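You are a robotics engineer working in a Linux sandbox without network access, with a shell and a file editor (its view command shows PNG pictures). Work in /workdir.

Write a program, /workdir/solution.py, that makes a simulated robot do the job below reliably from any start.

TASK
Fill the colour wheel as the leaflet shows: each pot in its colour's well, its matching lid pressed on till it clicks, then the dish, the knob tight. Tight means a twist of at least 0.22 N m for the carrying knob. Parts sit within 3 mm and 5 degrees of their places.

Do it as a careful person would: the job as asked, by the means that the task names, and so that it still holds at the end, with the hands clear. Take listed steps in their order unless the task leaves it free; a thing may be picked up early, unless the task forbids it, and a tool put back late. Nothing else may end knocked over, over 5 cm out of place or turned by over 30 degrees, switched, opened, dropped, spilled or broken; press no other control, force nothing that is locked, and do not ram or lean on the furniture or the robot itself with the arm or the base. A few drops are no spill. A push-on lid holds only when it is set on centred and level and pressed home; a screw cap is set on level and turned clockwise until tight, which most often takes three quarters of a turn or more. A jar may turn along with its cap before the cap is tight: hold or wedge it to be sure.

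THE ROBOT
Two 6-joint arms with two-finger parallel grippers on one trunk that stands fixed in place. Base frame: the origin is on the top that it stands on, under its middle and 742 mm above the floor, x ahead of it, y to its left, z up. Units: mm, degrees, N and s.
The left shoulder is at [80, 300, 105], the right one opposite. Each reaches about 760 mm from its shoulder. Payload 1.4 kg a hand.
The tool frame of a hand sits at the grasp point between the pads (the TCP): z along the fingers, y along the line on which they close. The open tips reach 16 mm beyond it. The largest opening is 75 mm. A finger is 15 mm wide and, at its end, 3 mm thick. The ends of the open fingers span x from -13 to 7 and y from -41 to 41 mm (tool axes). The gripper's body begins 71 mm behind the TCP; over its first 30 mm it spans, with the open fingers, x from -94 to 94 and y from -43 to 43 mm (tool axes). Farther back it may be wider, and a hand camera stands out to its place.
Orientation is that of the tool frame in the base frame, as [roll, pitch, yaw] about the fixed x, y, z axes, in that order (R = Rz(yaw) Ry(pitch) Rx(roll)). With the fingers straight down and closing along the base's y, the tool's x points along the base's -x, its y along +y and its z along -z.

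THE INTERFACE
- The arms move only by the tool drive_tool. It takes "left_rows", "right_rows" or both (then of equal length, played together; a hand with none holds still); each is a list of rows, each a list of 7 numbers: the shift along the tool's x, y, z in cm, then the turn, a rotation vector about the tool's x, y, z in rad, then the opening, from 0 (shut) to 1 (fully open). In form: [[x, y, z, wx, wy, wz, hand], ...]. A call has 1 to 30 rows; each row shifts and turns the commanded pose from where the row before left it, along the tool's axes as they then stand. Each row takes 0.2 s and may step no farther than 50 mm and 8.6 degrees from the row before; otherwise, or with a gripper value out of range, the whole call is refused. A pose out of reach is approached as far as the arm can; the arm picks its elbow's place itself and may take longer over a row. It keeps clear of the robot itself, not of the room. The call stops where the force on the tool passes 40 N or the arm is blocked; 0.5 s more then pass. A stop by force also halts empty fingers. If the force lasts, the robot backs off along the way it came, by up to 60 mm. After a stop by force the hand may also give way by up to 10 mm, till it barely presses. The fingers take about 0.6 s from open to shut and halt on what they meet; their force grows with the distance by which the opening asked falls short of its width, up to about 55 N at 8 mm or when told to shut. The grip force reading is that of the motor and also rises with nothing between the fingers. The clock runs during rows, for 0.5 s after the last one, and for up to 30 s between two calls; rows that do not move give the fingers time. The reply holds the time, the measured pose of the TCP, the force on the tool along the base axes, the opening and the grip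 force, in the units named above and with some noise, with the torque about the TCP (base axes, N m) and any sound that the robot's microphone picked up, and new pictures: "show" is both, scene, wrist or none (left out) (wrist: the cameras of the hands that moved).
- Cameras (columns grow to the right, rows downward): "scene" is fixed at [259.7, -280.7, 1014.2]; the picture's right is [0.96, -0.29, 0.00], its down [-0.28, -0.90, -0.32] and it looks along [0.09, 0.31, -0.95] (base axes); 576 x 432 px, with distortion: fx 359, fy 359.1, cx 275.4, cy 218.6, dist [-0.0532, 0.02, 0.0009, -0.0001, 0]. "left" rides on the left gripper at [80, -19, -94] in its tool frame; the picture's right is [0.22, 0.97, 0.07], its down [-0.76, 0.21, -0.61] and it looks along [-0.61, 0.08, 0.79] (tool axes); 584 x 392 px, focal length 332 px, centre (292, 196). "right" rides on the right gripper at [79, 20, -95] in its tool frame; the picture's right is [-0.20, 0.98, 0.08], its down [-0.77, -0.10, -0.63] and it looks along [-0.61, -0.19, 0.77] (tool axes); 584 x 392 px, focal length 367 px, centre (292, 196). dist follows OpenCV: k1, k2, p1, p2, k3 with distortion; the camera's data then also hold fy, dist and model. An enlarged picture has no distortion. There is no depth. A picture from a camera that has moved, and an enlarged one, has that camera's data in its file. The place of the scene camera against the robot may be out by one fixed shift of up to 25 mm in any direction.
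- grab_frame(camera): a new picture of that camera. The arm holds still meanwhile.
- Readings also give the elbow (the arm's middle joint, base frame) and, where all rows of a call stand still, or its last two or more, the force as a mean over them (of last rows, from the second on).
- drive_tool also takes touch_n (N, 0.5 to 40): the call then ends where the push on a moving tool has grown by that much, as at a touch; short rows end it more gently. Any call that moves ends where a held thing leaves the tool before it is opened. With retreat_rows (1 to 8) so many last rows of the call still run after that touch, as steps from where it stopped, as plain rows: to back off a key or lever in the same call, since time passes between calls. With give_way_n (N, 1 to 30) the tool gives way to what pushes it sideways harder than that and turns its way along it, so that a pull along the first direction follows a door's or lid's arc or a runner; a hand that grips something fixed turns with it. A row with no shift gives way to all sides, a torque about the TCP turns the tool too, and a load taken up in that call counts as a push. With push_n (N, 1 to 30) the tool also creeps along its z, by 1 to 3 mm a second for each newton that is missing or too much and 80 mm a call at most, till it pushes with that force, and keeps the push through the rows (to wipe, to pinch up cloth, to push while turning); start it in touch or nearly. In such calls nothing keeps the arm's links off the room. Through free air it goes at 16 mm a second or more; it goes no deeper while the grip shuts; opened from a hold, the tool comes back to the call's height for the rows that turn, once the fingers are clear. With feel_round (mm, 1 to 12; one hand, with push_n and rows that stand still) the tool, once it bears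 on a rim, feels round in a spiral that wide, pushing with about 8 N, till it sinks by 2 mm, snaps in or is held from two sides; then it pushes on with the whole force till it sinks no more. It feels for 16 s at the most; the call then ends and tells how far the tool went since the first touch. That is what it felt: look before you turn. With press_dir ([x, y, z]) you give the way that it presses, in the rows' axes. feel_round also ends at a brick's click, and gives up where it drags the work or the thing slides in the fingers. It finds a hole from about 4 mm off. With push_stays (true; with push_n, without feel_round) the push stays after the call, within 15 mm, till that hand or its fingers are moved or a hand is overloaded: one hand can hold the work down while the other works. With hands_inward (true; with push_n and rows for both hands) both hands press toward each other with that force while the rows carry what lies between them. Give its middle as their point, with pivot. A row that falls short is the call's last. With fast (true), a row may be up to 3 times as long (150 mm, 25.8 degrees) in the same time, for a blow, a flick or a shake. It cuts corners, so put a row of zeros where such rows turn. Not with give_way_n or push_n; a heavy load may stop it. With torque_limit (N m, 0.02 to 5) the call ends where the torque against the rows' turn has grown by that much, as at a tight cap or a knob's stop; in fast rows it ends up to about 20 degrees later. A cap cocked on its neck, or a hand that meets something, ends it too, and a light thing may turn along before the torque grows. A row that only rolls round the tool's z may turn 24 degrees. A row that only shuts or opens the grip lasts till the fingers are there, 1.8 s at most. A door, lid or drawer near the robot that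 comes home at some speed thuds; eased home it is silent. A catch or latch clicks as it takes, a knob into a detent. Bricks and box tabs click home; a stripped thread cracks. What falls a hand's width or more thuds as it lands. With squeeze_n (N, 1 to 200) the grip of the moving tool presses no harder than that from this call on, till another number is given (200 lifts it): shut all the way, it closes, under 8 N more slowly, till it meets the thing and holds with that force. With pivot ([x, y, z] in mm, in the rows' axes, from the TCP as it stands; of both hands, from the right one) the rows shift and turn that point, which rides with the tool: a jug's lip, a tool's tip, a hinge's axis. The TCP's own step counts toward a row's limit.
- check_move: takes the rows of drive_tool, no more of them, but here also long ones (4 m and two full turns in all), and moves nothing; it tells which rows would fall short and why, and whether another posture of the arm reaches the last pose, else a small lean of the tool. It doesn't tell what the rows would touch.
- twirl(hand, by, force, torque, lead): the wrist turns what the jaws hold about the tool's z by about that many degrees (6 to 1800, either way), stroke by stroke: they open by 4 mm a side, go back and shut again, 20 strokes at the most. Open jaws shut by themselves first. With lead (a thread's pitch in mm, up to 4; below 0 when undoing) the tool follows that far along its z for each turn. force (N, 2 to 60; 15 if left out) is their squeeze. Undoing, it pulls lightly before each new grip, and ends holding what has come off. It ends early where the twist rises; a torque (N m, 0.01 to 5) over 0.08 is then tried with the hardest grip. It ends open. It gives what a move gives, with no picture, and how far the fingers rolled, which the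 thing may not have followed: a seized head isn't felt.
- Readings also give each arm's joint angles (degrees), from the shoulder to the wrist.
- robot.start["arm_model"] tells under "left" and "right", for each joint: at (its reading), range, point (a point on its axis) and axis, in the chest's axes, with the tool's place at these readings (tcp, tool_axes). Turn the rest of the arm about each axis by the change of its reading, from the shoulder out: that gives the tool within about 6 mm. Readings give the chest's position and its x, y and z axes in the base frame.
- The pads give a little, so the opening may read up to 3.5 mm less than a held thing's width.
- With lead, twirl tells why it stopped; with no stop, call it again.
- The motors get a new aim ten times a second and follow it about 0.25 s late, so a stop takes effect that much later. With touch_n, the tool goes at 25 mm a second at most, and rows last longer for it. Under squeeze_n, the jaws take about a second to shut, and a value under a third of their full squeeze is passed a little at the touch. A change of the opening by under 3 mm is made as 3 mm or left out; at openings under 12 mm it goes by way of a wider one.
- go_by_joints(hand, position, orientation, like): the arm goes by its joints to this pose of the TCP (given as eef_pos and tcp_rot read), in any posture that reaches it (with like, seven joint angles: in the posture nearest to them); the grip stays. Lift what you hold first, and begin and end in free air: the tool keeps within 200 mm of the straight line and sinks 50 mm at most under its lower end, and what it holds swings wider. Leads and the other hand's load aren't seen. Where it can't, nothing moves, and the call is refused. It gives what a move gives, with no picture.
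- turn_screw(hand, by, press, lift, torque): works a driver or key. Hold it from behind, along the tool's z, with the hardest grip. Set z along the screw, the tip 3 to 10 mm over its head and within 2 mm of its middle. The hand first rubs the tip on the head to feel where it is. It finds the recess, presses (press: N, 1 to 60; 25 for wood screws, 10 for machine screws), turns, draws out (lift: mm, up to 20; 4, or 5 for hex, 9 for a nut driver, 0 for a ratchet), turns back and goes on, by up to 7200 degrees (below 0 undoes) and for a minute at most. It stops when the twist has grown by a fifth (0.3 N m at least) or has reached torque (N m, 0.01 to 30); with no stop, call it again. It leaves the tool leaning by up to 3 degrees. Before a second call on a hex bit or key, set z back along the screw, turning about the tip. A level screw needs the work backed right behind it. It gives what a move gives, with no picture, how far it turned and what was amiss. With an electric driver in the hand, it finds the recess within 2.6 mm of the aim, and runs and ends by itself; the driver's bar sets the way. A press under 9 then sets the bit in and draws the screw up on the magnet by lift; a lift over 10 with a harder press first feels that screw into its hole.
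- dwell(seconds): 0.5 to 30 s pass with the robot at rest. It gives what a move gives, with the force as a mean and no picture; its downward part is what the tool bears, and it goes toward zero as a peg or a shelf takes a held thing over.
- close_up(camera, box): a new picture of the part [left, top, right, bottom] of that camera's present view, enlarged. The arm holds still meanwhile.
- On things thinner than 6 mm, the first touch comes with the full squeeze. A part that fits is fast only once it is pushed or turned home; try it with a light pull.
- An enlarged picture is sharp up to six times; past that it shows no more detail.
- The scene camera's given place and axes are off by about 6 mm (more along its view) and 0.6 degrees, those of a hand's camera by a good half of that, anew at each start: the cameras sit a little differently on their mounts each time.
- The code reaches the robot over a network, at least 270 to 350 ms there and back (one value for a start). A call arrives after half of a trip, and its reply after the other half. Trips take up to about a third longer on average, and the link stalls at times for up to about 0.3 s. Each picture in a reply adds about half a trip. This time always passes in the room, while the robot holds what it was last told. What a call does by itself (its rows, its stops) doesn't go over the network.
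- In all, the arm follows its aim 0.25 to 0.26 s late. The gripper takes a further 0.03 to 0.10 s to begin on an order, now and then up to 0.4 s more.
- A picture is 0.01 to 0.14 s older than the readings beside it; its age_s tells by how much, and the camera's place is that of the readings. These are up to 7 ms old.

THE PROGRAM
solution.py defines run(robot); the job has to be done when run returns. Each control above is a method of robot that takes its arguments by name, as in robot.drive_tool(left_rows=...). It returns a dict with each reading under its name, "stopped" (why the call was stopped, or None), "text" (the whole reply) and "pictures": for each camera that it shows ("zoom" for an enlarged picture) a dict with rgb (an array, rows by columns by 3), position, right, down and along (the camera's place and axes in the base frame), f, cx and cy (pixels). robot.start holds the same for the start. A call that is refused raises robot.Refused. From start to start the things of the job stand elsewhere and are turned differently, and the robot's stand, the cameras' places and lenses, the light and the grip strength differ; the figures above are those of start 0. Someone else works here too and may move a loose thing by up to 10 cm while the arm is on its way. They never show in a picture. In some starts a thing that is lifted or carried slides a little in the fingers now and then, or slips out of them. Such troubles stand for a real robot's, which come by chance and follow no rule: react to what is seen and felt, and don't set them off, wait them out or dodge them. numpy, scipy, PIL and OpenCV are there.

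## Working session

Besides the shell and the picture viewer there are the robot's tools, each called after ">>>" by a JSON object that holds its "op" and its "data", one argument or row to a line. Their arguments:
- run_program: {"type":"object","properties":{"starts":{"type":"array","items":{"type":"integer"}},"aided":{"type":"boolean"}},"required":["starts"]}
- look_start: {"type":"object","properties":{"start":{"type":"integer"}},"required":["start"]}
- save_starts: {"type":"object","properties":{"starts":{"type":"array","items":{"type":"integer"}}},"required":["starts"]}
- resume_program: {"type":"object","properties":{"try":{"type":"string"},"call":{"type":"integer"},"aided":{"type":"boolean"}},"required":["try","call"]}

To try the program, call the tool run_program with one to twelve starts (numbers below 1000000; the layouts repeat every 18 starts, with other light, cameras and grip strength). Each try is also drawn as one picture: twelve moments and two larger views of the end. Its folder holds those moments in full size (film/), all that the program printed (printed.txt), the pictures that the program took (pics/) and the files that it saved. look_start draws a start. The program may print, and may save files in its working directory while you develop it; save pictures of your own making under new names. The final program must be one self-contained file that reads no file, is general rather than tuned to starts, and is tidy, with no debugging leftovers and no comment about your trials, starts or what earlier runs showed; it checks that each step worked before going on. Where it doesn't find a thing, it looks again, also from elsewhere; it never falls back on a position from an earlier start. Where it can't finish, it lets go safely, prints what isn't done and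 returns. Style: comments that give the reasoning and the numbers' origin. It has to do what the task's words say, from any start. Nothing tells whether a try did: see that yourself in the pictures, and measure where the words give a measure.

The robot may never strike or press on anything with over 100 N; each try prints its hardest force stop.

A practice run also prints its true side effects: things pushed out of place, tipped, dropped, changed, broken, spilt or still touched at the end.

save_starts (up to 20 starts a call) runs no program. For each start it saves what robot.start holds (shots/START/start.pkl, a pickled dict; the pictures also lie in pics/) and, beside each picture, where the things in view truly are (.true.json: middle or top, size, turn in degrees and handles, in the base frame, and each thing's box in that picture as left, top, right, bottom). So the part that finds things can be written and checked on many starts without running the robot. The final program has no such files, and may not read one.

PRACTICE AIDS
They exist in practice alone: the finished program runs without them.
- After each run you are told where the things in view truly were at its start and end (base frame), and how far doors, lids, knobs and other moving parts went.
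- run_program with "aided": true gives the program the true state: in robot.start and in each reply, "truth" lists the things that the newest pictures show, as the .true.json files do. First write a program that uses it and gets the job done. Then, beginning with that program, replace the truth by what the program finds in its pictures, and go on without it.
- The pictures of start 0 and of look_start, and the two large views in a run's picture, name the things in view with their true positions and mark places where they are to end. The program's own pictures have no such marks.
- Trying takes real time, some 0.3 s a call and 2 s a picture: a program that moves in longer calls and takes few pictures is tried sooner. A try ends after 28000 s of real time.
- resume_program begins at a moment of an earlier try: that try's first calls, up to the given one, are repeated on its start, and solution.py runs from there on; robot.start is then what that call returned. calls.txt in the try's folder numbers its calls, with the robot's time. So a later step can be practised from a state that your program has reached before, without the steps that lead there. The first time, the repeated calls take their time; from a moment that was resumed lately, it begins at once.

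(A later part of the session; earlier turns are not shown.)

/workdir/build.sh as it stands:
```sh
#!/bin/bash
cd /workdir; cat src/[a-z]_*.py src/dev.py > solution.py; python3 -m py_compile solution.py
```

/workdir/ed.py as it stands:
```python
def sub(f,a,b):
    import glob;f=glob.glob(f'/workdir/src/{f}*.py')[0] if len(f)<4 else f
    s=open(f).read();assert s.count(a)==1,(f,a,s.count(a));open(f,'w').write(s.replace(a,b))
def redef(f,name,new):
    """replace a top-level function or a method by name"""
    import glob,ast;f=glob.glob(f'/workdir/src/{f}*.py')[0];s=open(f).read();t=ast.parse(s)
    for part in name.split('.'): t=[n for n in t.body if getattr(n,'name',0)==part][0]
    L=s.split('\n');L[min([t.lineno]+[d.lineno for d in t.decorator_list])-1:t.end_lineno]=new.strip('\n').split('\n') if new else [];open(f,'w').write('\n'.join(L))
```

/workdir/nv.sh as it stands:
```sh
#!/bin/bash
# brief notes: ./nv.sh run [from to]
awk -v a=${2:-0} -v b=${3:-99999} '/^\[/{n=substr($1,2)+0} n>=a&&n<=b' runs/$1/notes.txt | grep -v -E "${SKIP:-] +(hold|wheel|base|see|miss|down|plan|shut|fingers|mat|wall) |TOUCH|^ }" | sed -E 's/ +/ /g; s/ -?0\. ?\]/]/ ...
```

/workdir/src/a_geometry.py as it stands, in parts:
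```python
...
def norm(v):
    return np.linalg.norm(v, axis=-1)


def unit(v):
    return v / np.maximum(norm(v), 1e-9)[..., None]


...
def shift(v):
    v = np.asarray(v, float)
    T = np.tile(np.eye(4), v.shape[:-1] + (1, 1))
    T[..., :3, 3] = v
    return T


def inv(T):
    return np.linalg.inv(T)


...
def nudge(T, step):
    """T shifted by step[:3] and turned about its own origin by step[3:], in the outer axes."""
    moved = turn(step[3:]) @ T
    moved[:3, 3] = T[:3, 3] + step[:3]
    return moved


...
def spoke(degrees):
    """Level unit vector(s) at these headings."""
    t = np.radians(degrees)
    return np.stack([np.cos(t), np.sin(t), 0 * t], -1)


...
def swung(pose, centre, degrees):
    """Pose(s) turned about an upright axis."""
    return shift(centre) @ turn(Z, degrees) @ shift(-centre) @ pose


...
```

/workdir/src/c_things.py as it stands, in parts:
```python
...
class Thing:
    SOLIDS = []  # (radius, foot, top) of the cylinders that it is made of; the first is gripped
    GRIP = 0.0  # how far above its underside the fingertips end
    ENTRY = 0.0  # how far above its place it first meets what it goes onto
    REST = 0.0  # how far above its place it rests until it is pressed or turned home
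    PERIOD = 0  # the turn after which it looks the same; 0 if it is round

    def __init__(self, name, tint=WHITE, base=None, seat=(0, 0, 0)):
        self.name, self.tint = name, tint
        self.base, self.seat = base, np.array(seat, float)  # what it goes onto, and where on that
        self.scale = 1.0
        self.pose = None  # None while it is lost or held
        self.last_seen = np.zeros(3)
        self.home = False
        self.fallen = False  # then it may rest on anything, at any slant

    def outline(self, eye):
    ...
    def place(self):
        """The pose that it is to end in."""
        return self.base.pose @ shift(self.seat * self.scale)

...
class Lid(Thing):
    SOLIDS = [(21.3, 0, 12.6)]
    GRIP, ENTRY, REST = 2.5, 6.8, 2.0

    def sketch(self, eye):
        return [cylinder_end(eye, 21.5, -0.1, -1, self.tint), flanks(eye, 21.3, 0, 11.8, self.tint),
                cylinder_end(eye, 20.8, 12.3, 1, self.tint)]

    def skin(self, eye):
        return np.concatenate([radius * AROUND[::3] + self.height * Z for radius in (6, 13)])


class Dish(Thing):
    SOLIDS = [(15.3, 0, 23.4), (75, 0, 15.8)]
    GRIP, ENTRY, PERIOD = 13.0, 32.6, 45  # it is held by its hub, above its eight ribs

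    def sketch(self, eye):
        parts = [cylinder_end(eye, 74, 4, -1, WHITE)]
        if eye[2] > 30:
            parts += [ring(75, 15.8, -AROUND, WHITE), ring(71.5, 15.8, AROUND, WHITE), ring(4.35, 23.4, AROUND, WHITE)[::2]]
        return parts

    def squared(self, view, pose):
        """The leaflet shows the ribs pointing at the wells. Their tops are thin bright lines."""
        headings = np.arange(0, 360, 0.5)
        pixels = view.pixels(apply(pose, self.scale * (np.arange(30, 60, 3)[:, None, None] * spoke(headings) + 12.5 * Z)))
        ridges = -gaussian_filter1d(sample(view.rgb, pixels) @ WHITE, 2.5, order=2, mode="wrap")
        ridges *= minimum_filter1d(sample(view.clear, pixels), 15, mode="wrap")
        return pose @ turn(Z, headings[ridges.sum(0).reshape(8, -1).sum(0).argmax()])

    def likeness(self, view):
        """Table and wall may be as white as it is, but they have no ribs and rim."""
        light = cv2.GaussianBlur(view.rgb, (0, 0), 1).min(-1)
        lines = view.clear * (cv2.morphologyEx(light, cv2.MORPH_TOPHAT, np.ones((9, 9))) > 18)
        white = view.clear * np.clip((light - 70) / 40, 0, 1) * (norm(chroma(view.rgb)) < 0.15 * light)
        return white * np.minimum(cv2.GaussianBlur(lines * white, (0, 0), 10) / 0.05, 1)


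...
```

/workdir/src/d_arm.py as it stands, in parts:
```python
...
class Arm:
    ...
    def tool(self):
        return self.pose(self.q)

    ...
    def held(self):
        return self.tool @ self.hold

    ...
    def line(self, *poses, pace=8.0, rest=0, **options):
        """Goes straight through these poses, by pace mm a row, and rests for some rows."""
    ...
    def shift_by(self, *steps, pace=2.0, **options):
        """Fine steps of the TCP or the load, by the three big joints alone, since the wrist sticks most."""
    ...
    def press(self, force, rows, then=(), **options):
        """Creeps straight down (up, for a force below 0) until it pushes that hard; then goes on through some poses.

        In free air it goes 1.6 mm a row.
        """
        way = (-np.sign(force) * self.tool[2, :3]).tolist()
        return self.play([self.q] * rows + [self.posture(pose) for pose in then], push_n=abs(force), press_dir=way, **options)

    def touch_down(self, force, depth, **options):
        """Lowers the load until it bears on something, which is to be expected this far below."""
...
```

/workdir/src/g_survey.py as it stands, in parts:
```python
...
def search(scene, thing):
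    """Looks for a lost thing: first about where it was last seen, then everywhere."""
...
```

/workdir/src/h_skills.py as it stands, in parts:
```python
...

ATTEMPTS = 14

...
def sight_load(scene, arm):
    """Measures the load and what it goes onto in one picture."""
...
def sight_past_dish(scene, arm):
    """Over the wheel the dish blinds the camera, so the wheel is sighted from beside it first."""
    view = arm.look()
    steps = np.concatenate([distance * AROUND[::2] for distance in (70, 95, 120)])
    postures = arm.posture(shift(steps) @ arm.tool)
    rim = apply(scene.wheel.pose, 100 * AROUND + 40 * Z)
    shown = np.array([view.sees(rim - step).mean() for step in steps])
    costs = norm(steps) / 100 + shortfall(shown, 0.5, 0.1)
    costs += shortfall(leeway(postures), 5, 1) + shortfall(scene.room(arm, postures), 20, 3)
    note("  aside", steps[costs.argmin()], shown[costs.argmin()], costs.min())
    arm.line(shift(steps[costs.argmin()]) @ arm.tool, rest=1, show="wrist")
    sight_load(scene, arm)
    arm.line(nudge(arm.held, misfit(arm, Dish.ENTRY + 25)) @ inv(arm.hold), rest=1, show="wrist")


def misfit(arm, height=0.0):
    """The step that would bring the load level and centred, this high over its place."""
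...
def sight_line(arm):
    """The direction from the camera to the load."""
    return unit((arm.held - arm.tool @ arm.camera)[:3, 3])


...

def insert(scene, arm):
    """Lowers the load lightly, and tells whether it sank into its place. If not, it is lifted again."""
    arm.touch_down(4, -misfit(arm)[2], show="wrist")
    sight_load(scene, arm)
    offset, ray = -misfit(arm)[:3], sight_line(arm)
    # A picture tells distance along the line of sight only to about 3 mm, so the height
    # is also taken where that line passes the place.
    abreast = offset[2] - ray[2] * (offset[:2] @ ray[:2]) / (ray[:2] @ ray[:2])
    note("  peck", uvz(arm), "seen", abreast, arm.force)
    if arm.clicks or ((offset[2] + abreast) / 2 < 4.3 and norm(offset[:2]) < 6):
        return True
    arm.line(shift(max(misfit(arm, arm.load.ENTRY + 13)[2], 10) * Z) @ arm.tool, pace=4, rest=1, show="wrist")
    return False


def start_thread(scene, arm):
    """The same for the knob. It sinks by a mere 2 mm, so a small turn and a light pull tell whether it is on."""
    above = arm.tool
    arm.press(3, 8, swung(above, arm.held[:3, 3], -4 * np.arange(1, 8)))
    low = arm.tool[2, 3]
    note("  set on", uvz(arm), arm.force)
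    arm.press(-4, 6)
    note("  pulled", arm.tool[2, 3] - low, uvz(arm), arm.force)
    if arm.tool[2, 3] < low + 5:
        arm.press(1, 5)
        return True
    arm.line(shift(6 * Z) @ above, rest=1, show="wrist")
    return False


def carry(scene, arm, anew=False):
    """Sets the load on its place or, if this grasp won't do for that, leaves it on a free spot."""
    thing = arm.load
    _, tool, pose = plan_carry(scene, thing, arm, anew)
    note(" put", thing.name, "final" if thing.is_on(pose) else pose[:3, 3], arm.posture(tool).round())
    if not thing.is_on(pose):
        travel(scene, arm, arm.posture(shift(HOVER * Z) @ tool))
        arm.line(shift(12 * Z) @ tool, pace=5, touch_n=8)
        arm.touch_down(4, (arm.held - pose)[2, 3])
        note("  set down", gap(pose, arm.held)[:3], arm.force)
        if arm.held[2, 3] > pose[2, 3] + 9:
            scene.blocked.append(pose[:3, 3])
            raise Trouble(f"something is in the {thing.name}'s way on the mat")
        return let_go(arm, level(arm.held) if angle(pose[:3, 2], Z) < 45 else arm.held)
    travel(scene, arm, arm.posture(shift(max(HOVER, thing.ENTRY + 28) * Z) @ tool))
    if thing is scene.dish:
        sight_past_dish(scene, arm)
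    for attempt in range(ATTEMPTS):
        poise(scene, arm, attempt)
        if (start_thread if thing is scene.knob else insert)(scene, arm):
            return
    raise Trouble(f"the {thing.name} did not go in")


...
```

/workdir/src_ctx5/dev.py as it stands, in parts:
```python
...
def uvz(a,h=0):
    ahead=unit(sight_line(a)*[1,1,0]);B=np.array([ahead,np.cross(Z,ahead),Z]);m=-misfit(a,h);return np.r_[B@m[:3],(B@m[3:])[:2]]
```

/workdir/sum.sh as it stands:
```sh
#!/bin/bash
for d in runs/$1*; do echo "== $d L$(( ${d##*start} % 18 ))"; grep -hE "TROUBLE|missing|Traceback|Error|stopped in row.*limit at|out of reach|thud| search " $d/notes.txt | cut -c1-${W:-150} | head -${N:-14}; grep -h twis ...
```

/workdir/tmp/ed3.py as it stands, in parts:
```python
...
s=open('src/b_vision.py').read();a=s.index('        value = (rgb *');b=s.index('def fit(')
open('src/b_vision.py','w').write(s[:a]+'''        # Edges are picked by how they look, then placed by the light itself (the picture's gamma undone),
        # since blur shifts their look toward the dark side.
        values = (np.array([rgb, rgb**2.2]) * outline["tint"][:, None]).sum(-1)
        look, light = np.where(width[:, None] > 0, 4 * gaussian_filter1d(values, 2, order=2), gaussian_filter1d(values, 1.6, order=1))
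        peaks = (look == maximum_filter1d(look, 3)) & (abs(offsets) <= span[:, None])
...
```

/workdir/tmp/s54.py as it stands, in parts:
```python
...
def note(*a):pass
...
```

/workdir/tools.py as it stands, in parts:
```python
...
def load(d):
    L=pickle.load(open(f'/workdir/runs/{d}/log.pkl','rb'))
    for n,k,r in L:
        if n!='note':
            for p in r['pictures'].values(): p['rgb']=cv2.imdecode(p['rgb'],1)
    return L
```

```bash
cd /workdir && cat > tmp/s64.py <<'E'
import re,glob,sys,numpy as np
np.set_printoptions(precision=1,suppress=True,linewidth=200)
def vec(s): return np.array(s.split(),float)
def series(pats):
  for pat in pats:
    for d in sorted(glob.glob(f'runs/{pat}*')):
        cur=None;P=None
        for l in open(d+'/notes.txt'):
            m=re.search(r'\] +take (.*) (left|right) .*pitch (\S+)',l)
            if m:
                if cur and cur['p']: yield cur
                cur=dict(run=d[5:],name=m[1],side=m[2],pitch=float(m[3]),p=[],call=l.split()[0][1:],snap=0)
            if not cur: continue
            m=re.search(r'put .* final \[(.*)\]',l)
            if m: cur['q']=vec(m[1])
            m=re.search(r'poised \d+ \[(.*)\]',l)
            if m: P=vec(m[1])
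            m=re.search(r' peck \[(.*)\] seen (\S+) \[(.*)\]',l)
            if m: cur['p'].append(np.r_[P,vec(m[1]),float(m[2]),vec(m[3])])
            if 'snap' in l: cur['snap']+=1
        if cur and cur['p']: yield cur
if __name__=='__main__':
  for c in series(sys.argv[2:]):
    if sys.argv[1] not in c['name']: continue
    p=np.array(c['p']);dr=p[:-1,5:7]-p[:-1,0:2]
    print(c['run'][-3:],c['call'],c['name'][:3],c['side'][0],'p%d'%c['pitch'],c['q'][1:4].astype(int),'n',len(p),'in',p[-1,[5,6,7,10]],'from',p[-1,:2],*(('drift',dr.mean(0),dr.std(0),'rim z',p[:-1,7].min(),p[:-1,7].max()) if len(p)>2 else ()))
E
./py tmp/s64.py lid 036 037 044
```

```text
101 257 red r p34 [34 77 36] n 2 in [ 3.3 -0.4  0.9  1.8] from [-0.  -0.1]
101 283 ora r p5 [31 80 44] n 1 in [ 1.2 -0.1  1.3  1.9] from [0.7 0. ]
101 305 yel r p9 [32 76 62] n 4 in [ 0.7 -0.5  1.2  1.8] from [ 0.4 -0.2] drift [-0.8 -0.2] [1.1 0.5] rim z 6.5 7.1
101 338 gre r p9 [25 87 59] n 1 in [0.5 0.2 1.  1.5] from [-0.3 -0. ]
101 360 tea r p22 [30 80 69] n 2 in [0.1 0.4 0.2 0.4] from [0.6 0.2]
101 392 blu r p19 [36 69 59] n 8 in [ 2.7 -0.5  0.3  2.3] from [4.6 0.6] drift [ 0.3 -0.1] [1.1 0.9] rim z 6.0 7.1
101 454 pur r p15 [33 79 36] n 1 in [ 2.5 -0.4  0.5  1.4] from [0.1 0. ]
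101 567 pin r p34 [39 68 40] n 1 in [1.2 0.3 0.7 1.2] from [0.1 0.1]
105 263 red l p35 [39 67 41] n 1 in [ 2.4 -0.1  2.7  3.7] from [ 2.1 -0.1]
105 287 ora l p35 [42 63 42] n 1 in [ 1.5 -0.1  2.3  2.9] from [1.9 0.9]
105 311 yel r p43 [ 21 100  16] n 1 in [1.  0.  1.  1.2] from [-0.3 -0.5]
105 332 gre r p18 [34 72 55] n 1 in [ 1.7 -0.7  1.4  2.7] from [ 1.  -0.5]
105 353 tea r p27 [32 76 48] n 1 in [2.2 0.5 1.1 2.3] from [ 0.2 -0.2]
105 376 blu r p36 [37 71 37] n 1 in [1.5 0.4 2.2 2.8] from [-0.5  0. ]
105 396 pur r p43 [46 59 33] n 1 in [0.3 0.2 2.2 2.2] from [ 0.1 -0.2]
105 417 pin l p35 [27 86 34] n 1 in [ 1.6 -0.1  1.7  2.3] from [0.5 0.6]
131 279 red l p35 [42 61 42] n 1 in [ 2.6 -0.   1.4  2.5] from [1.4 0.3]
131 304 ora r p4 [42 60 53] n 1 in [ 1.9 -0.   0.2  1.2] from [-0.2 -0.3]
131 324 yel r p17 [35 70 60] n 6 in [ 1.3 -0.1  0.9  2.1] from [2.9 0.2] drift [-1.5 -0.4] [2.  0.3] rim z 6.9 7.5
131 364 gre r p11 [35 70 66] n 1 in [0.7 0.2 0.7 1.3] from [-0.   0.5]
131 385 tea r p18 [32 74 57] n 1 in [1.2 0.3 0.8 1.7] from [0.1 0.2]
131 404 blu r p28 [37 68 50] n 1 in [ 2.3 -0.   1.3  2.5] from [-0.5  1.1]
131 428 pur r p35 [44 59 44] n 1 in [ 1.6 -0.2  1.7  2.2] from [0.2 0.3]
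131 450 pin l p34 [30 81 35] n 4 in [2.1 0.8 0.8 1.8] from [0.7 1.2] drift [ 1.4 -0.1] [1.9 0.5] rim z 5.0 7.3
184 283 red l p18 [33 75 56] n 1 in [ 0.8 -0.4  1.1  1.7] from [-0.3 -0.8]
184 311 ora r p46 [33 81 29] n 1 in [1.1 0.4 1.6 2.1] from [0.1 0.5]
184 335 yel l p18 [29 81 54] n 1 in [0.2 0.1 0.9 1.1] from [0.8 0.2]
184 355 gre r p18 [33 74 56] n 3 in [0.4 0.  0.9 1.2] from [-0.9 -0. ] drift [1.8 0.1] [0.  0.2] rim z 5.9 6.6
184 386 tea l p9 [15 99 61] n 3 in [ 1.9  0.2 -0.7  1.3] from [0.3 0.5] drift [-0.6 -0.1] [1.9 0.1] rim z 4.8 6.6
184 414 blu l p9 [  7 109  55] n 1 in [ 2.6  0.2 -0.5  1.9] from [ 0.1 -0. ]
184 436 pur l p17 [  7 110  46] n 1 in [1.8 0.1 1.3 2.6] from [ 0.6 -0.1]
184 458 pin l p26 [ 14 104  38] n 1 in [ 1.9 -0.3  0.   1. ] from [ 0.8 -0.1]
185 230 red r p42 [39 71 30] n 1 in [1.2 0.1 1.  1.3] from [0.6 0.8]
185 252 ora r p14 [32 80 35] n 1 in [ 2.3 -0.2  0.6  1.5] from [-0.5 -0.9]
185 275 yel r p18 [32 75 54] n 6 in [ 3.5  0.3 -0.1  2.7] from [2.4 0.1] drift [ 0.4 -0.3] [0.9 0.2] rim z 6.0 6.7
185 323 gre r p10 [35 70 66] n 1 in [ 0.5 -0.7  0.5  1. ] from [0.8 0.7]
185 345 tea r p18 [31 76 56] n 1 in [2.2 0.7 0.5 2.1] from [ 0.5 -0.2]
185 364 blu r p26 [43 57 60] n 18 in [1.9 0.1 0.7 2.1] from [-0.4 -0. ] drift [ 0.7 -0.3] [1.3 0.6] rim z 4.8 6.6
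185 466 pur r p42 [35 78 26] n 1 in [ 2.5 -0.5  0.1  0.6] from [-2.5 -0.5]
185 493 pin l p34 [31 80 35] n 1 in [1.2 0.2 1.8 2.3] from [0.7 0.6]
187 244 red l p26 [33 77 47] n 4 in [-0.1 -0.3  3.   3. ] from [ 0.8 -0.6] drift [-2.  -0.3] [0.6 0. ] rim z 7.1 7.2
187 277 ora r p42 [37 76 23] n 1 in [4.1 1.  1.8 2.8] from [ 0.5 -0.2]
187 297 yel r p26 [38 69 45] n 1 in [ 2.8 -0.2  0.6  2.2] from [0.1 0.3]
187 316 gre r p26 [30 80 43] n 2 in [-1.2  0.   4.4  3.6] from [-0.1  0.2]
187 342 tea l p10 [21 92 59] n 11 in [ 1.4 -0.4  0.1  1.6] from [ 1.4 -0.8] drift [-1.2  0.4] [1.5 0.3] rim z 6.6 7.2
187 400 blu l p26 [  1 118  36] n 1 in [1.9 0.  0.7 1.7] from [0.7 0.2]
187 420 pur l p18 [ 15 101  47] n 1 in [ 1.6 -0.5  1.   2.1] from [-0.3 -0.1]
187 442 pin l p26 [22 94 40] n 1 in [ 1.3 -0.8  0.2  0.8] from [-0.8 -0.7]
192 242 red l p14 [33 76 49] n 9 in [ 0.5 -0.5  2.6  2.8] from [2.3 0.1] drift [-0.4 -0.1] [1.  0.4] rim z 6.8 7.2
192 291 ora r p45 [41 69 29] n 1 in [ 1.1 -0.   1.3  1.6] from [-0.9 -1.4]
192 315 yel l p5 [29 82 45] n 1 in [0.1 0.3 2.  2. ] from [0.6 0.5]
192 335 gre l p18 [30 78 61] n 10 in [-5.9  0.3  6.6  0.9] from [-2.8  0.3] drift [-1.2  0.6] [1.8 0.4] rim z 6.0 7.6
192 406 gre l p10 [33 74 66] n 1 in [ 1.4 -0.9  0.5  1.9] from [-0.5 -0.8]
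192 428 tea l p9 [20 93 60] n 4 in [ 0.5 -0.3  1.   1.6] from [ 0.6 -0.3] drift [-1.8  0.5] [0.7 0.5] rim z 6.6 7.2
192 464 blu r p42 [35 78 28] n 2 in [0.  0.3 1.8 1.8] from [1.1 0.4]
192 489 pur l p34 [  2 119  27] n 1 in [3.7 0.5 0.3 1.9] from [-1.1  0.2]
192 509 pin l p18 [28 82 54] n 6 in [ 2.1 -0.1 -0.2  1.5] from [ 2.3 -0.2] drift [-2.   0.5] [1.6 0.2] rim z 4.6 6.6
```

```bash
cd /workdir && cat > tmp/s65.py <<'E'
import re,glob,numpy as np
from s64 import series
for d in sorted(glob.glob('runs/044*')+glob.glob('runs/037*1[03][15]')+glob.glob('runs/036*101')):
    R={}
    for l in open(d+'/notes.txt'):
        m=re.search(r' see (?:\w+ )?(pot|lid|dish|knob) (\S+) .* at \[(.*)\] tilt (\S+)',l)
        if m and float(m[4])<4 and float(m[2])>.6:
            p=np.array(m[3].split(),float)
            if p[2]>-6: R.setdefault(m[1],[]).append(p[2])
    print(d,{k:(len(v),round(np.mean(v),1).item(),round(np.std(v),1).item()) for k,v in R.items()})
P=[(c['pitch'],len(c['p']),*c['p'][-1][[5,6,7]],*(c['p'][0][5:7]-c['p'][0][:2])) for c in series(['036','037','042','043','044']) if 'pot' in c['name']]
P=np.array(P)
for lo,hi in((-20,12),(12,22),(22,32),(32,60)):
    k=P[(P[:,0]>=lo)&(P[:,0]<hi)];print(lo,hi,len(k),'first',(k[:,1]==1).mean().round(2),'max',k[:,1].max(),k[:,2:].mean(0),k[:,2:].std(0))
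E
./py tmp/s65.py
```

```text
runs/036_start101 {'pot': (11, -0.1, 0.8), 'lid': (8, -1.2, 0.7), 'knob': (2, 4.2, 0.4), 'dish': (1, -2.1, 0.0)}
runs/037_start105 {'pot': (9, 0.1, 0.5), 'lid': (14, 1.8, 1.1), 'knob': (3, -5.6, 0.3), 'dish': (1, 4.4, 0.0)}
runs/037_start131 {'pot': (11, -0.1, 1.3), 'lid': (12, 0.4, 1.8), 'dish': (3, 1.0, 0.7)}
runs/044_start184 {'pot': (7, -1.1, 1.6), 'lid': (12, -0.6, 0.6), 'dish': (2, -0.6, 0.1), 'knob': (1, 3.2, 0.0)}
runs/044_start185 {'pot': (10, -0.3, 0.8), 'lid': (12, 1.5, 0.4), 'dish': (3, 1.4, 0.3), 'knob': (1, 2.0, 0.0)}
runs/044_start187 {'pot': (7, -0.1, 0.5), 'lid': (11, 1.2, 2.5), 'dish': (1, -1.1, 0.0), 'knob': (1, 3.2, 0.0)}
runs/044_start192 {'pot': (9, 0.8, 1.3), 'lid': (10, 1.4, 1.2), 'dish': (1, 0.0, 0.0), 'knob': (1, 2.0, 0.0)}
-20 12 15 first 0.87 max 28.0 [ 0.3  0.2  0.8  0.6 -0. ] [0.8 0.4 1.7 0.7 0.4]
12 22 24 first 0.79 max 9.0 [ 0.5  0.1  0.  -0.2 -0. ] [0.6 0.5 1.3 1.  0.5]
22 32 18 first 1.0 max 1.0 [ 0.3 -0.1 -0.6  0.3 -0. ] [0.6 0.3 0.2 0.8 0.4]
32 60 28 first 0.86 max 4.0 [ 0.4 -0.  -0.3  0.6  0.1] [0.8 0.4 0.6 0.8 0.4]
```

```bash
cd /workdir && cat > tmp/e.py <<'E'
from ed import *
sub('h_','ATTEMPTS = 14','ATTEMPTS = 28')
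sub('c_','''    PERIOD = 0  # the turn after which it looks the same; 0 if it is round
''','''    PERIOD = 0  # the turn after which it looks the same; 0 if it is round
    DOUBT = (4.0, 2.0)  # how far the camera may err about it in the hand, along and across the line of sight
    BIAS = 0.0  # how much farther off it looks there than it is
''')
sub('c_','GRIP, ENTRY, REST = 2.5, 6.8, 2.0\n','GRIP, ENTRY, REST = 2.5, 6.8, 2.0\n    DOUBT, BIAS = (3.0, 1.5), 1.1\n')
sub('c_','above its eight ribs\n','above its eight ribs\n    DOUBT = (5.5, 5.5)\n')
sub('h_','for distance in (70, 95, 120)]','for distance in (90, 120, 150, 180)]')
redef('h_','poise','''
def spiral(arm, attempt):
    """Where to set the load down against its place: with each attempt the aim winds farther out."""
    ahead = unit(sight_line(arm) * [1, 1, 0])
    along, across = np.sqrt(max(attempt - 1, 0) / ATTEMPTS) * spoke(137.5 * attempt)[:2] * arm.load.DOUBT
    return (arm.load.BIAS + along) * ahead + across * np.cross(Z, ahead)


def poise(scene, arm, aim):
    """Brings the load level, just over its place and shifted by aim."""
    entry = arm.load.ENTRY * arm.load.scale
    sight_load(scene, arm)
    if norm(misfit(arm)[3:]) > 2.2 or norm(misfit(arm, entry)[:3]) > 18:
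        arm.line(nudge(arm.held, misfit(arm, entry + 12)) @ inv(arm.hold), pace=5, rest=1, show="wrist")
        sight_load(scene, arm)
        note("  levelled", -misfit(arm, entry + 12))
    for height in (6, 5, 4):
        arm.shift_by(misfit(arm, entry + height)[:3] + aim, show="wrist")
        sight_load(scene, arm)
        if norm((misfit(arm)[:3] + aim)[:2]) < 1.1:
            break
    note("  poised", 0, uvz(arm, entry), aim)
''')
redef('h_','insert','''
def insert(scene, arm):
    """Lowers the load lightly, and tells whether it sank into its place."""
    thing = arm.load
    arm.touch_down(4, -misfit(arm)[2], show="wrist")
    sight_load(scene, arm)
    offset, ray = -misfit(arm)[:3], sight_line(arm)
    # A picture tells distance along the line of sight only to about 3 mm, so the height
    # is also taken where that line passes the place.
    abreast = offset[2] - ray[2] * (offset[:2] @ ray[:2]) / (ray[:2] @ ray[:2])
    note("  peck", uvz(arm), "seen", abreast, arm.force)
    return arm.clicks or (0.7 * offset[2] + 0.3 * abreast < (thing.REST + thing.ENTRY) / 2 and norm(offset[:2]) < 10)
''')
redef('h_','start_thread','''
def start_thread(arm):
    """The same for the knob. It sinks by a mere 2 mm, so a small turn and a light pull tell whether it is on."""
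    arm.press(3, 9, swung(arm.tool, arm.held[:3, 3], -4 * np.arange(1, 8)))
    low = arm.tool[2, 3]
    note("  set on", uvz(arm), arm.force)
    arm.press(-4, 6)
    note("  pulled", arm.tool[2, 3] - low, uvz(arm), arm.force)
    caught = arm.tool[2, 3] < low + 5
    if caught:
        arm.press(1, 5)
    return caught
''')
sub('h_','''    for attempt in range(ATTEMPTS):
        poise(scene, arm, attempt)
        if (start_thread if thing is scene.knob else insert)(scene, arm):
            return
''','''    drifts = [np.zeros(3)]  # on the way down the arm drifts by 1 or 2 mm, much the same each time
    for attempt in range(ATTEMPTS):
        aim = spiral(arm, attempt) - np.mean(drifts, 0)
        poise(scene, arm, aim)
        above = shift(misfit(arm, thing.ENTRY + 14)[2] * Z) @ arm.tool
        if start_thread(arm) if thing is scene.knob else insert(scene, arm):
            return
        drifts.append(np.clip(-misfit(arm)[:3] - aim, -3, 3) * [1, 1, 0])
        arm.line(above, pace=4, rest=1, show="wrist")
''')
E
./py tmp/e.py; ./build.sh; cat exp/drop.py
```

```text
_paced,_play=paced,Arm.play
_rng=np.random.default_rng(int(time.time()));_dropped=set()
def _dplay(s,P,**o):
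    if s.load and len(P)>11 and not o and isinstance(P,np.ndarray) and norm((s.pose(P[-1])@s.hold-s.load.place)[:2,3])<15 and norm((s.held-s.load.place)[:2,3])>40 and s.load not in _dropped and _rng.random()<DROP.get(type(s.load).__name__,0):
        _dropped.add(s.load);k=int(_rng.uniform(.15,1)*(len(P)-2));t=s.load
        Q=forward(np.r_[[s.q],P[:k+2]]);rows=[np.r_[d[:3,3]/10,np.radians(turn_vector(d)),(j>=k)*(t.width+4)/75].tolist() for j,d in enumerate(inv(Q[:-1])@Q[1:])]
        for j in range(0,len(rows),30): s.read(s.robot.drive_tool(**{s.side+'_rows':rows[j:j+30]}))
        note('DROP',t.name,s.held[:3,3]);s.robot.drive_tool(**{s.side+'_rows':[[0]*6+[rows[-1][-1]]]*2},show='wrist')
        return _play(s,[s.q]*3)
    return _play(s,P,**o)
Arm.play=_dplay
```

```bash
cd /workdir && ./build.sh && cat exp/drop.py >> solution.py && echo "DROP={'Lid':.6,'Dish':1,'Knob':1}" >> solution.py
```

```text
(no output)
```

>>> {"op": "run_program", "data": {
  "starts": [182,183]
}}

```text
start 182: the program ran to its end; ended at 2126 s after 831 calls; force stops 0; side effects: none; picture: runs/045_start182/film.png
truly, at the start (base frame, mm): red paint pot middle [329.0, -125.0, 24.0], turned 126.0 degrees; orange paint pot middle [200.0, 229.0, 24.0], turned 165.0 degrees; yellow paint pot middle [232.0, 375.0, 24.0], turned 127.0 degrees; green paint pot middle [247.0, 289.0, 24.0], turned 129.0 degrees; teal paint pot middle [333.0, 168.0, 24.0], turned 124.0 degrees; blue paint pot middle [425.0, 349.0, 24.0], turned 99.0 degrees; purple paint pot middle [318.0, 372.0, 24.0], turned 26.0 degrees; pink paint pot middle [498.0, 228.0, 24.0], turned 80.0 degrees; mixing dish middle [395.0, -319.0, 18.0], turned -166.0 degrees; red pot lid middle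 [248.0, -287.0, 12.0], turned -42.0 degrees; orange pot lid middle [493.0, -120.0, 12.0], turned 112.0 degrees; yellow pot lid middle [180.0, 1.0, 12.0], turned -178.0 degrees; green pot lid middle [189.0, -92.0, 12.0], turned 14.0 degrees; teal pot lid middle [138.0, -225.0, 7.0], turned 84.0 degrees; purple pot lid middle [159.0, 114.0, 6.0], turned -65.0 degrees; pink pot lid middle [258.0, -180.0, 12.0], turned 18.0 degrees
truly, at the end (base frame, mm): purple paint pot middle [359.0, 96.0, 39.0], turned -12.0 degrees; mixing dish middle [353.0, 17.0, 83.0], turned -142.0 degrees; red pot lid middle [431.0, 13.0, 57.0], turned -46.0 degrees; orange pot lid middle [405.0, -41.0, 57.0], turned 142.0 degrees; yellow pot lid middle [349.0, -60.0, 57.0], turned 138.0 degrees; green pot lid middle [294.0, -34.0, 57.0], turned 4.0 degrees; teal pot lid middle [276.0, 22.0, 57.0], turned -144.0 degrees; blue pot lid middle [302.0, 77.0, 57.0], turned 3.0 degrees; purple pot lid middle [359.0, 96.0, 57.0], turned 9.0 degrees; pink pot lid middle [413.0, 69.0, 57.0], turned 48.0 degrees; carrying knob middle [232.0, 273.0, 19.0], turned 121.0 degrees
Trying again, as the red lid slipped out.
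Trying again, as there is no free way for the arm.
Trying again, as the yellow lid slipped out.
Trying again, as the blue lid slipped out.
Trying again, as the purple lid slipped out.
Trying again, as the dish slipped out.
Trying again, as the knob slipped out.
Stopped, as the knob could not be put in its place. Not done: knob.

start 183: the program ran to its end; ended at 2153 s after 820 calls; force stops 0; side effects: none; picture: runs/045_start183/film.png
truly, at the start (base frame, mm): red paint pot middle [496.0, 408.0, 28.0], turned -114.0 degrees; orange paint pot middle [280.0, 421.0, 28.0], turned -147.0 degrees; yellow paint pot middle [288.0, 181.0, 28.0], turned 122.0 degrees; green paint pot middle [234.0, 312.0, 21.0], turned -176.0 degrees; teal paint pot middle [615.0, 302.0, 28.0], turned 2.0 degrees; blue paint pot middle [462.0, 448.0, 28.0], turned 59.0 degrees; purple paint pot middle [336.0, 140.0, 28.0], turned -19.0 degrees; pink paint pot middle [657.0, -44.0, 28.0], turned -37.0 degrees; mixing dish middle [567.0, -228.0, 21.0], turned -93.0 degrees; red pot lid middle [436.0, -236.0, 16.0], turned 29.0 degrees; orange pot lid middle [332.0, -302.0, 12.0], turned 103.0 degrees; yellow pot lid middle [344.0, -219.0, 16.0], turned -19.0 degrees; green pot lid middle [416.0, -135.0, 16.0], turned 144.0 degrees; teal pot lid middle [492.0, -74.0, 16.0], turned 27.0 degrees; purple pot lid middle [294.0, 43.0, 16.0], turned -159.0 degrees; pink pot lid middle [315.0, -59.0, 16.0], turned 100.0 degrees
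truly, at the end (base frame, mm): red paint pot middle [556.0, 96.0, 44.0], turned -167.0 degrees; orange paint pot middle [541.0, 36.0, 44.0], turned 111.0 degrees; yellow paint pot middle [486.0, 4.0, 44.0], turned 105.0 degrees; green paint pot middle [427.0, 21.0, 44.0], turned -16.0 degrees; teal paint pot middle [397.0, 74.0, 44.0], turned -28.0 degrees; blue paint pot middle [412.0, 133.0, 44.0], turned 90.0 degrees; purple paint pot middle [465.0, 165.0, 44.0], turned -8.0 degrees; pink paint pot middle [525.0, 149.0, 44.0], turned -5.0 degrees; mixing dish middle [475.0, 85.0, 89.0], turned -52.0 degrees; red pot lid middle [556.0, 96.0, 62.0], turned 90.0 degrees; orange pot lid middle [541.0, 36.0, 62.0], turned -162.0 degrees; yellow pot lid middle [486.0, 4.0, 62.0], turned -19.0 degrees; green pot lid middle [427.0, 21.0, 62.0], turned 165.0 degrees; teal pot lid middle [397.0, 74.0, 62.0], turned 53.0 degrees; blue pot lid middle [412.0, 133.0, 62.0], turned 90.0 degrees; purple pot lid middle [465.0, 165.0, 62.0], turned -128.0 degrees
Trying again, as the orange lid could not be made out.
Trying again, as the fingers met something on the way down to the orange lid.
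Trying again, as the orange lid slipped out.
Trying again, as the green lid slipped out.
Trying again, as the teal lid slipped out.
Trying again, as the blue lid slipped out.
Trying again, as the dish slipped out.
Trying again, as the wheel is not where it was.
Trying again, as the knob slipped out.
The colour wheel is filled and its knob is tight.
```

```bash
cd /workdir; N=30 W=170 ./sum.sh 045; grep -h DROP runs/045*/notes.txt; ./nv.sh 045_start182 680 831 | grep -E "knob" | cut -c1-150 | head -30;  ./py tmp/s64.py lid 045 | cut -c1-70; ./py tmp/s64.py dish 045
```

```text
== runs/045_start182 L2
[280 748s] TROUBLE the red lid slipped out
[287 768s]  search red lid 3 (np.float64(0.8), array([ -67.2, -283.2,   -1.1]), np.float64(0.03388833384351892))
[287 768s] TROUBLE there is no free way for the arm
[377 970s] TROUBLE the yellow lid slipped out
[402 1054s]  search yellow lid 3 (np.float64(0.734375), array([ -30.6, -133.6,   -2.5]), np.float64(0.15144130384667187))
[501 1287s] TROUBLE the blue lid slipped out
[509 1311s]  search blue lid 3 (np.float64(0.7235294117647059), array([-129.6,   -9.6,   -6.3]), np.float64(15.179323254032049))
[546 1402s] TROUBLE the purple lid slipped out
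[554 1428s]  search purple lid 3 (np.float64(0.6470588235294118), array([-82.9, 101.9,  -1.5]), np.float64(0.04855550819633438))
[624 1592s] TROUBLE the dish slipped out
[632 1618s]  search dish 3 (np.float64(0.7398305084745762), array([  90.6, -167. ,   -0.2]), np.float64(0.2173463186748574))
[673 1726s] TROUBLE the knob slipped out
[681 1750s]  search knob 3 (np.float64(0.7243243243243244), array([119.2, 198.5,  39.1]), np.float64(177.94723412751134))
pecks 36 snaps 8 setdowns 9 strokes 0 [831 2126s] cpu 239.29
== runs/045_start183 L3
[308 836s] TROUBLE the orange lid could not be made out
[312 850s] TROUBLE the fingers met something on the way down to the orange lid
[342 923s] TROUBLE the orange lid slipped out
[367 1006s]  search orange lid 3 (np.float64(0.6407407407407407), array([  28.7, -100.4,   39. ]), np.float64(37.087235405280246))
[425 1130s] TROUBLE the green lid slipped out
[433 1154s]  search green lid 3 (np.float64(0.6794117647058824), array([ -90.2, -212.8,   -0.3]), np.float64(0.06882253791605598))
[466 1225s] TROUBLE the teal lid slipped out
[474 1247s]  search teal lid 3 (np.float64(0.6888888888888889), array([ -63.2, -139.3,   -1.5]), np.float64(0.11180645323490955))
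[509 1326s] TROUBLE the blue lid slipped out
[517 1348s]  search blue lid 3 (np.float64(0.6794117647058824), array([-142.4,  -43.1,   -1.8]), np.float64(0.03946657372898908))
[604 1540s] TROUBLE the dish slipped out
[612 1566s]  search dish 3 (np.float64(0.7233333333333333), array([  67. , -181.9,    0.9]), np.float64(0.2721248095162053))
[626 1600s] TROUBLE the wheel is not where it was
[671 1717s] TROUBLE the knob slipped out
[680 1746s]  search knob 3 (np.float64(0.6770833333333334), array([ 15.7, 159.6,   1.4]), np.float64(0.21617798942236374))
[811 2129s]   twist 0.33 34.2
pecks 26 snaps 8 setdowns 3 strokes 15 [820 2152s] cpu 183.19
[278 745s] DROP red lid [ -47.1 -238.5 56.8]
[375 967s] DROP yellow lid [ -9.2 -98.1 89.8]
[499 1284s] DROP blue lid [-97.7 22.6 91.8]
[544 1399s] DROP purple lid [-66.9 125.1 68. ]
[622 1589s] DROP dish [ 71.5 -104.2 108.6]
[671 1723s] DROP knob [ 91.5 120.2 87.4]
[340 920s] DROP orange lid [ 52.5 -60.9 86. ]
[423 1126s] DROP green lid [ -84.3 -190.7 57.1]
[464 1222s] DROP teal lid [-106.9 -101.3 79.2]
[507 1323s] DROP blue lid [-142.6 -28.9 69.7]
[602 1537s] DROP dish [ 59.8 -132. 104.5]
[669 1714s] DROP knob [ 18.2 98.7 112.5]
[681 1750s] search knob 3 (np.float64(0.7243243243243244), array([119.2, 198.5, 39.1]), np.float64(177.94723412751134))
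[684 1779s] take knob left [ 7. 42. 85. 58. -42. 83.] pitch -43.17 lean 0.0 tilt 177.88
[693 1805s] put knob [-147.2 -242.4 17.2] [-77. 34. 87. 20. 12. 26.]
[706 1866s] take knob right [ -9. 10. 131. 67. 25. -34.] pitch -36.77 lean -0.0 tilt 86.77
[711 1876s] put knob [-137.8 248.2] [75. 41. 81. 6. -5. -6.]
[723 1916s] take knob left [ -9. -25. 145. 46. 8. 22.] pitch 17.84 lean 0.0 tilt 0.17
[730 1928s] put knob [-137.8 248.2] [ -9. -21. 142. 48. 6. 21.]
[739 1946s] take knob left [-12. -26. 145. 46. 9. 25.] pitch 17.86 lean 0.0 tilt 0.19
[747 1959s] put knob [-137.8 248.2] [ -9. -21. 142. 48. 6. 22.]
[756 1977s] take knob left [-12. -26. 146. 46. 9. 24.] pitch 17.85 lean 0.0 tilt 0.16
[761 1986s] put knob [-137.8 248.2] [ -9. -21. 142. 48. 6. 22.]
[771 2007s] take knob left [-11. -26. 146. 46. 9. 24.] pitch 17.89 lean 0.0 tilt 0.11
[778 2019s] put knob [-137.8 248.2] [ -9. -22. 143. 47. 6. 22.]
[787 2037s] take knob left [-11. -26. 145. 46. 9. 24.] pitch 17.94 lean 0.0 tilt 0.11
[794 2048s] put knob [-137.8 248.2] [ -9. -22. 143. 47. 6. 22.]
[803 2067s] take knob left [-12. -26. 145. 46. 9. 25.] pitch 17.91 lean 0.0 tilt 0.09
[808 2076s] put knob [-137.8 248.2] [ -9. -21. 142. 48. 6. 22.]
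[818 2097s] take knob left [-12. -26. 145. 46. 9. 24.] pitch 17.91 lean 0.0 tilt 0.12
[823 2106s] put knob [-137.8 248.2] [ -9. -21. 142. 48. 6. 22.]Traceback (most recent call last):
  File "/workdir/tmp/s64.py", line 23, in <module>
    for c in series(sys.argv[2:]):
             ~~~~~~^^^^^^^^^^^^^^
  File "/workdir/tmp/s64.py", line 17, in series
    if m: P=vec(m[1])
            ~~~^^^^^^
  File "/workdir/tmp/s64.py", line 3, in vec
    def vec(s): return np.array(s.split(),float)
                       ~~~~~~~~^^^^^^^^^^^^^^^^^
ValueError: could not convert string to float: '0.4]'
Traceback (most recent call last):
  File "/workdir/tmp/s64.py", line 23, in <module>
    for c in series(sys.argv[2:]):
             ~~~~~~^^^^^^^^^^^^^^
  File "/workdir/tmp/s64.py", line 17, in series
    if m: P=vec(m[1])
            ~~~^^^^^^
  File "/workdir/tmp/s64.py", line 3, in vec
    def vec(s): return np.array(s.split(),float)
                       ~~~~~~~~^^^^^^^^^^^^^^^^^
ValueError: could not convert string to float: '0.4]'
```

```bash
cd /workdir && sed -i 's/poised \\d+ \\\[(.\*)\\\]/poised \\d+ \\[(.*?)\\]/' tmp/s64.py; SKIP=XXX ./nv.sh 045_start182 715 750 | grep -E "plan|hold|see|shut" | cut -c1-150 | head -30;  ./py tmp/s64.py lid 045 | cut -c1-70; ./py tmp/s64.py dish 045; SKIP=XXX ./nv.sh 045_start183 296 345 | grep -v -E "wheel|base"| cut -c1-150
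```

```text
[719 1900s] plan knob cost 3.6 direct 3.6 stops 1
[723 1916s] see knob 0.7 [-0. 4.7 0.3] at [-137.3 255.8 0.3] tilt 0.17
[723 1916s] plan knob cost 2.74 direct 2.74 stops 1
[728 1925s] shut 33.5 34.39
[730 1928s] hold [-1.2 -0.5 1.8 -1. -4.4 0.2] 1 [0.44, 0.53, 0.5, 0.5, 0.16]
[730 1928s] plan knob held cost 7.18 direct inf stops 11
[737 1943s] plan knob cost 3.0 direct 3.0 stops 1
[739 1946s] see knob 0.66 [-1.5 -1.4 0.5] at [-140.6 245.3 0.5] tilt 0.19
[739 1946s] plan knob cost 2.65 direct 2.65 stops 1
[745 1956s] shut 33.5 34.39
[747 1959s] hold [-1.8 -0.3 2.2 -0.8 -4.6 0.2] 2 [0.44, 0.46, 0.49, 0.47, 0.22]
[747 1959s] plan knob held cost 7.11 direct inf stops 11
182 289 red r p26 [33 76 45] n 9 in [2.8 0.2 1.  3. ] from [3.8 0.6] d
182 343 ora r p18 [27 84 49] n 1 in [1.4 0.4 0.3 1.3] from [1.1 0.5]
182 404 yel r p18 [15 99 47] n 1 in [ 2.4  0.1 -0.1  1.7] from [1.2 0.
182 423 gre r p9 [18 94 56] n 1 in [ 1.6 -0.4  0.8  2.3] from [ 0.6 -0
182 446 tea r p-3 [27 87 67] n 5 in [-0.  -1.6 -1.  -1.2] from [ 0.4 -
182 513 blu l p10 [15 98 58] n 1 in [2.5 0.1 0.1 2.4] from [1.  0.1]
182 557 pur l p14 [18 95 55] n 1 in [ 2.2  0.1 -1.1  0.8] from [2.2 0.
182 578 pin l p26 [21 93 43] n 2 in [2.3 0.1 1.2 2.5] from [ 2.5 -0.1]
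183 269 red l p34 [33 76 31] n 3 in [1.3 0.2 3.7 4.1] from [-0.5  0.4]
183 370 ora r p24 [34 90 -2] n 1 in [ 1.3 -1.4  1.1  1.1] from [ 1.  -
183 392 yel r p34 [33 79 33] n 1 in [1.5 0.1 0.7 1.2] from [ 0.2 -0.4]
183 435 gre r p26 [33 75 45] n 1 in [1.4 1.5 1.1 1.9] from [0.4 1.6]
183 476 tea r p26 [37 68 48] n 1 in [ 2.2 -0.   1.4  2.5] from [1.5 0.
183 519 blu l p18 [14 99 41] n 1 in [ 2.3 -0.2  1.9  3.8] from [2.1 0.
183 539 pur l p18 [22 88 45] n 3 in [1.3 0.1 1.8 2.9] from [ 0.9 -0. ]
183 569 pin l p26 [28 80 39] n 1 in [2.2 0.1 0.1 1.4] from [2.  0.2]
182 634 dis r p17 [28 74 60] n 3 in [-1.7 -0.8  1.  -0.5] from [ 0.3 -0.9] drift [-0.7 -1.2] [1.5 0.8] rim z 30.4 31.0
183 614 dis r p42 [39 63 38] n 4 in [-3.2  1.2  1.4  0.7] from [-1.7  1.2] drift [3.3 0.2] [4. 1.] rim z 32.8 33.3
[299 800s] check red lid [ 0. 0.3 1.2 -1. -0.5] 0.6 0.97
[299 800s] plan orange lid cost 13.73 direct 18.13 stops 11
[302 813s] see orange lid 0.57 [0.9 1. 0.1] at [-193. -366.4 -5.9] tilt 10.71
[302 813s] plan orange lid cost 9.49 direct 9.49 stops 1
[304 820s] see orange lid 0.79 [-2.5 -0.9 3.2] at [-195.5 -367.3 -2.8] tilt 23.04
[304 820s] plan orange lid cost 13.34 direct 13.66 stops 11
[306 828s] see orange lid 0.56 [ 4.3 -0.8 -2.4] at [-191.2 -368.1 -5.2] tilt 14.25
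[306 828s] see yellow lid 0.93 [2.8 1.5 0.6] at [-173.2 -285.2 -0.8] tilt 0.26
[306 828s] plan orange lid cost 10.14 direct 10.14 stops 11
[308 836s] see orange lid 0.83 [-4.3 0.1 2. ] at [-195.5 -367.9 -3.2] tilt 23.4
[308 836s] plan orange lid cost 13.36 direct 14.21 stops 11
[308 836s] TROUBLE the orange lid could not be made out
[308 836s] plan orange lid cost 14.21 direct 14.21 stops 11
[310 844s] see orange lid 0.88 [0.2 0.1 0.2] at [-195.3 -367.9 -3. ] tilt 23.42
[310 844s] plan orange lid cost 13.01 direct 13.01 stops 11
[310 844s] take orange lid right [ 20. -18. 155. 13. -45. -83.] pitch 46.15 lean -0.0 tilt 23.42
[312 850s] > TOUCH
[312 850s] TROUBLE the fingers met something on the way down to the orange lid
[315 855s] plan orange lid cost 14.33 direct 19.53 stops 11
[317 862s] see orange lid 0.84 [-0.2 1.9 0.1] at [-195.5 -365.9 -2.8] tilt 23.27
[317 862s] see yellow lid 0.88 [-0.1 0.9 0.3] at [-173.2 -284.3 -0.5] tilt 0.56
[317 862s] plan orange lid cost 13.4 direct 18.73 stops 11
[317 862s] take orange lid right [ -4. -23. 154. 8. 5. -4.] pitch 40.92 lean 0.0 tilt 23.27
[319 868s] down [ 0.3 -0.7 1.1 -0.1 -0.1]
[322 872s] shut 40.9 42.96
[324 876s] hold [-0.6 0.1 -0.8 -0.1 -0.6] 0 [0.68, 0.55, 0.55, 0.53, 0.53]
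[324 876s] plan orange lid held cost 12.79 direct inf stops 11
[324 876s] put orange lid [-101.5 -137.5] [34. 26. 95. 42. 3.]
[327 886s] set down [-2. -0.8 0.1] [ 0. -0.2 4. ]
[330 891s] plan orange lid cost 5.92 direct 5.92 stops 1
[333 904s] see orange lid 0.94 [-0.3 -1.6 2. ] at [-103.8 -140. 2. ] tilt 0.42
[333 904s] see green lid 0.75 [0. 0.8 0.2] at [ -94.1 -212.1 3.2] tilt 0.87
[333 904s] see teal lid 0.64 [-0.4 0.7 0.7] at [ -8.4 -161.3 2.8] tilt 3.35
[333 904s] see blue lid 0.69 [ 0.2 -0. -0.1] at [-173.8 -204.1 2.6] tilt 0.51
[333 904s] plan orange lid cost 4.22 direct 4.22 stops 1
[333 904s] take orange lid left [-50. 26. 97. 15. 0. -3.] pitch 34.42 lean 0.0 tilt 0.42
[335 909s] down [ 0.7 -0.4 1.6 -0. -0.1 0.1]
[337 913s] shut 40.9 42.96
[339 916s] hold [-0.4 -0.1 -0.5 0.3 -0.3 -0.2] 0 [0.75, 0.65, 0.65, 0.65, 0.65]
[339 916s] plan orange lid held cost 3.88 direct 3.88 stops 1
[339 916s] put orange lid final [-33. 37. 69. 34. 14. 18.]
[340 920s] DROP orange lid [ 52.5 -60.9 86. ]
[342 923s] TROUBLE the orange lid slipped out
[345 932s] check orange lid [ 0.9 2.2 -1.1 -0.7 0.1] 0.03 2.63
```

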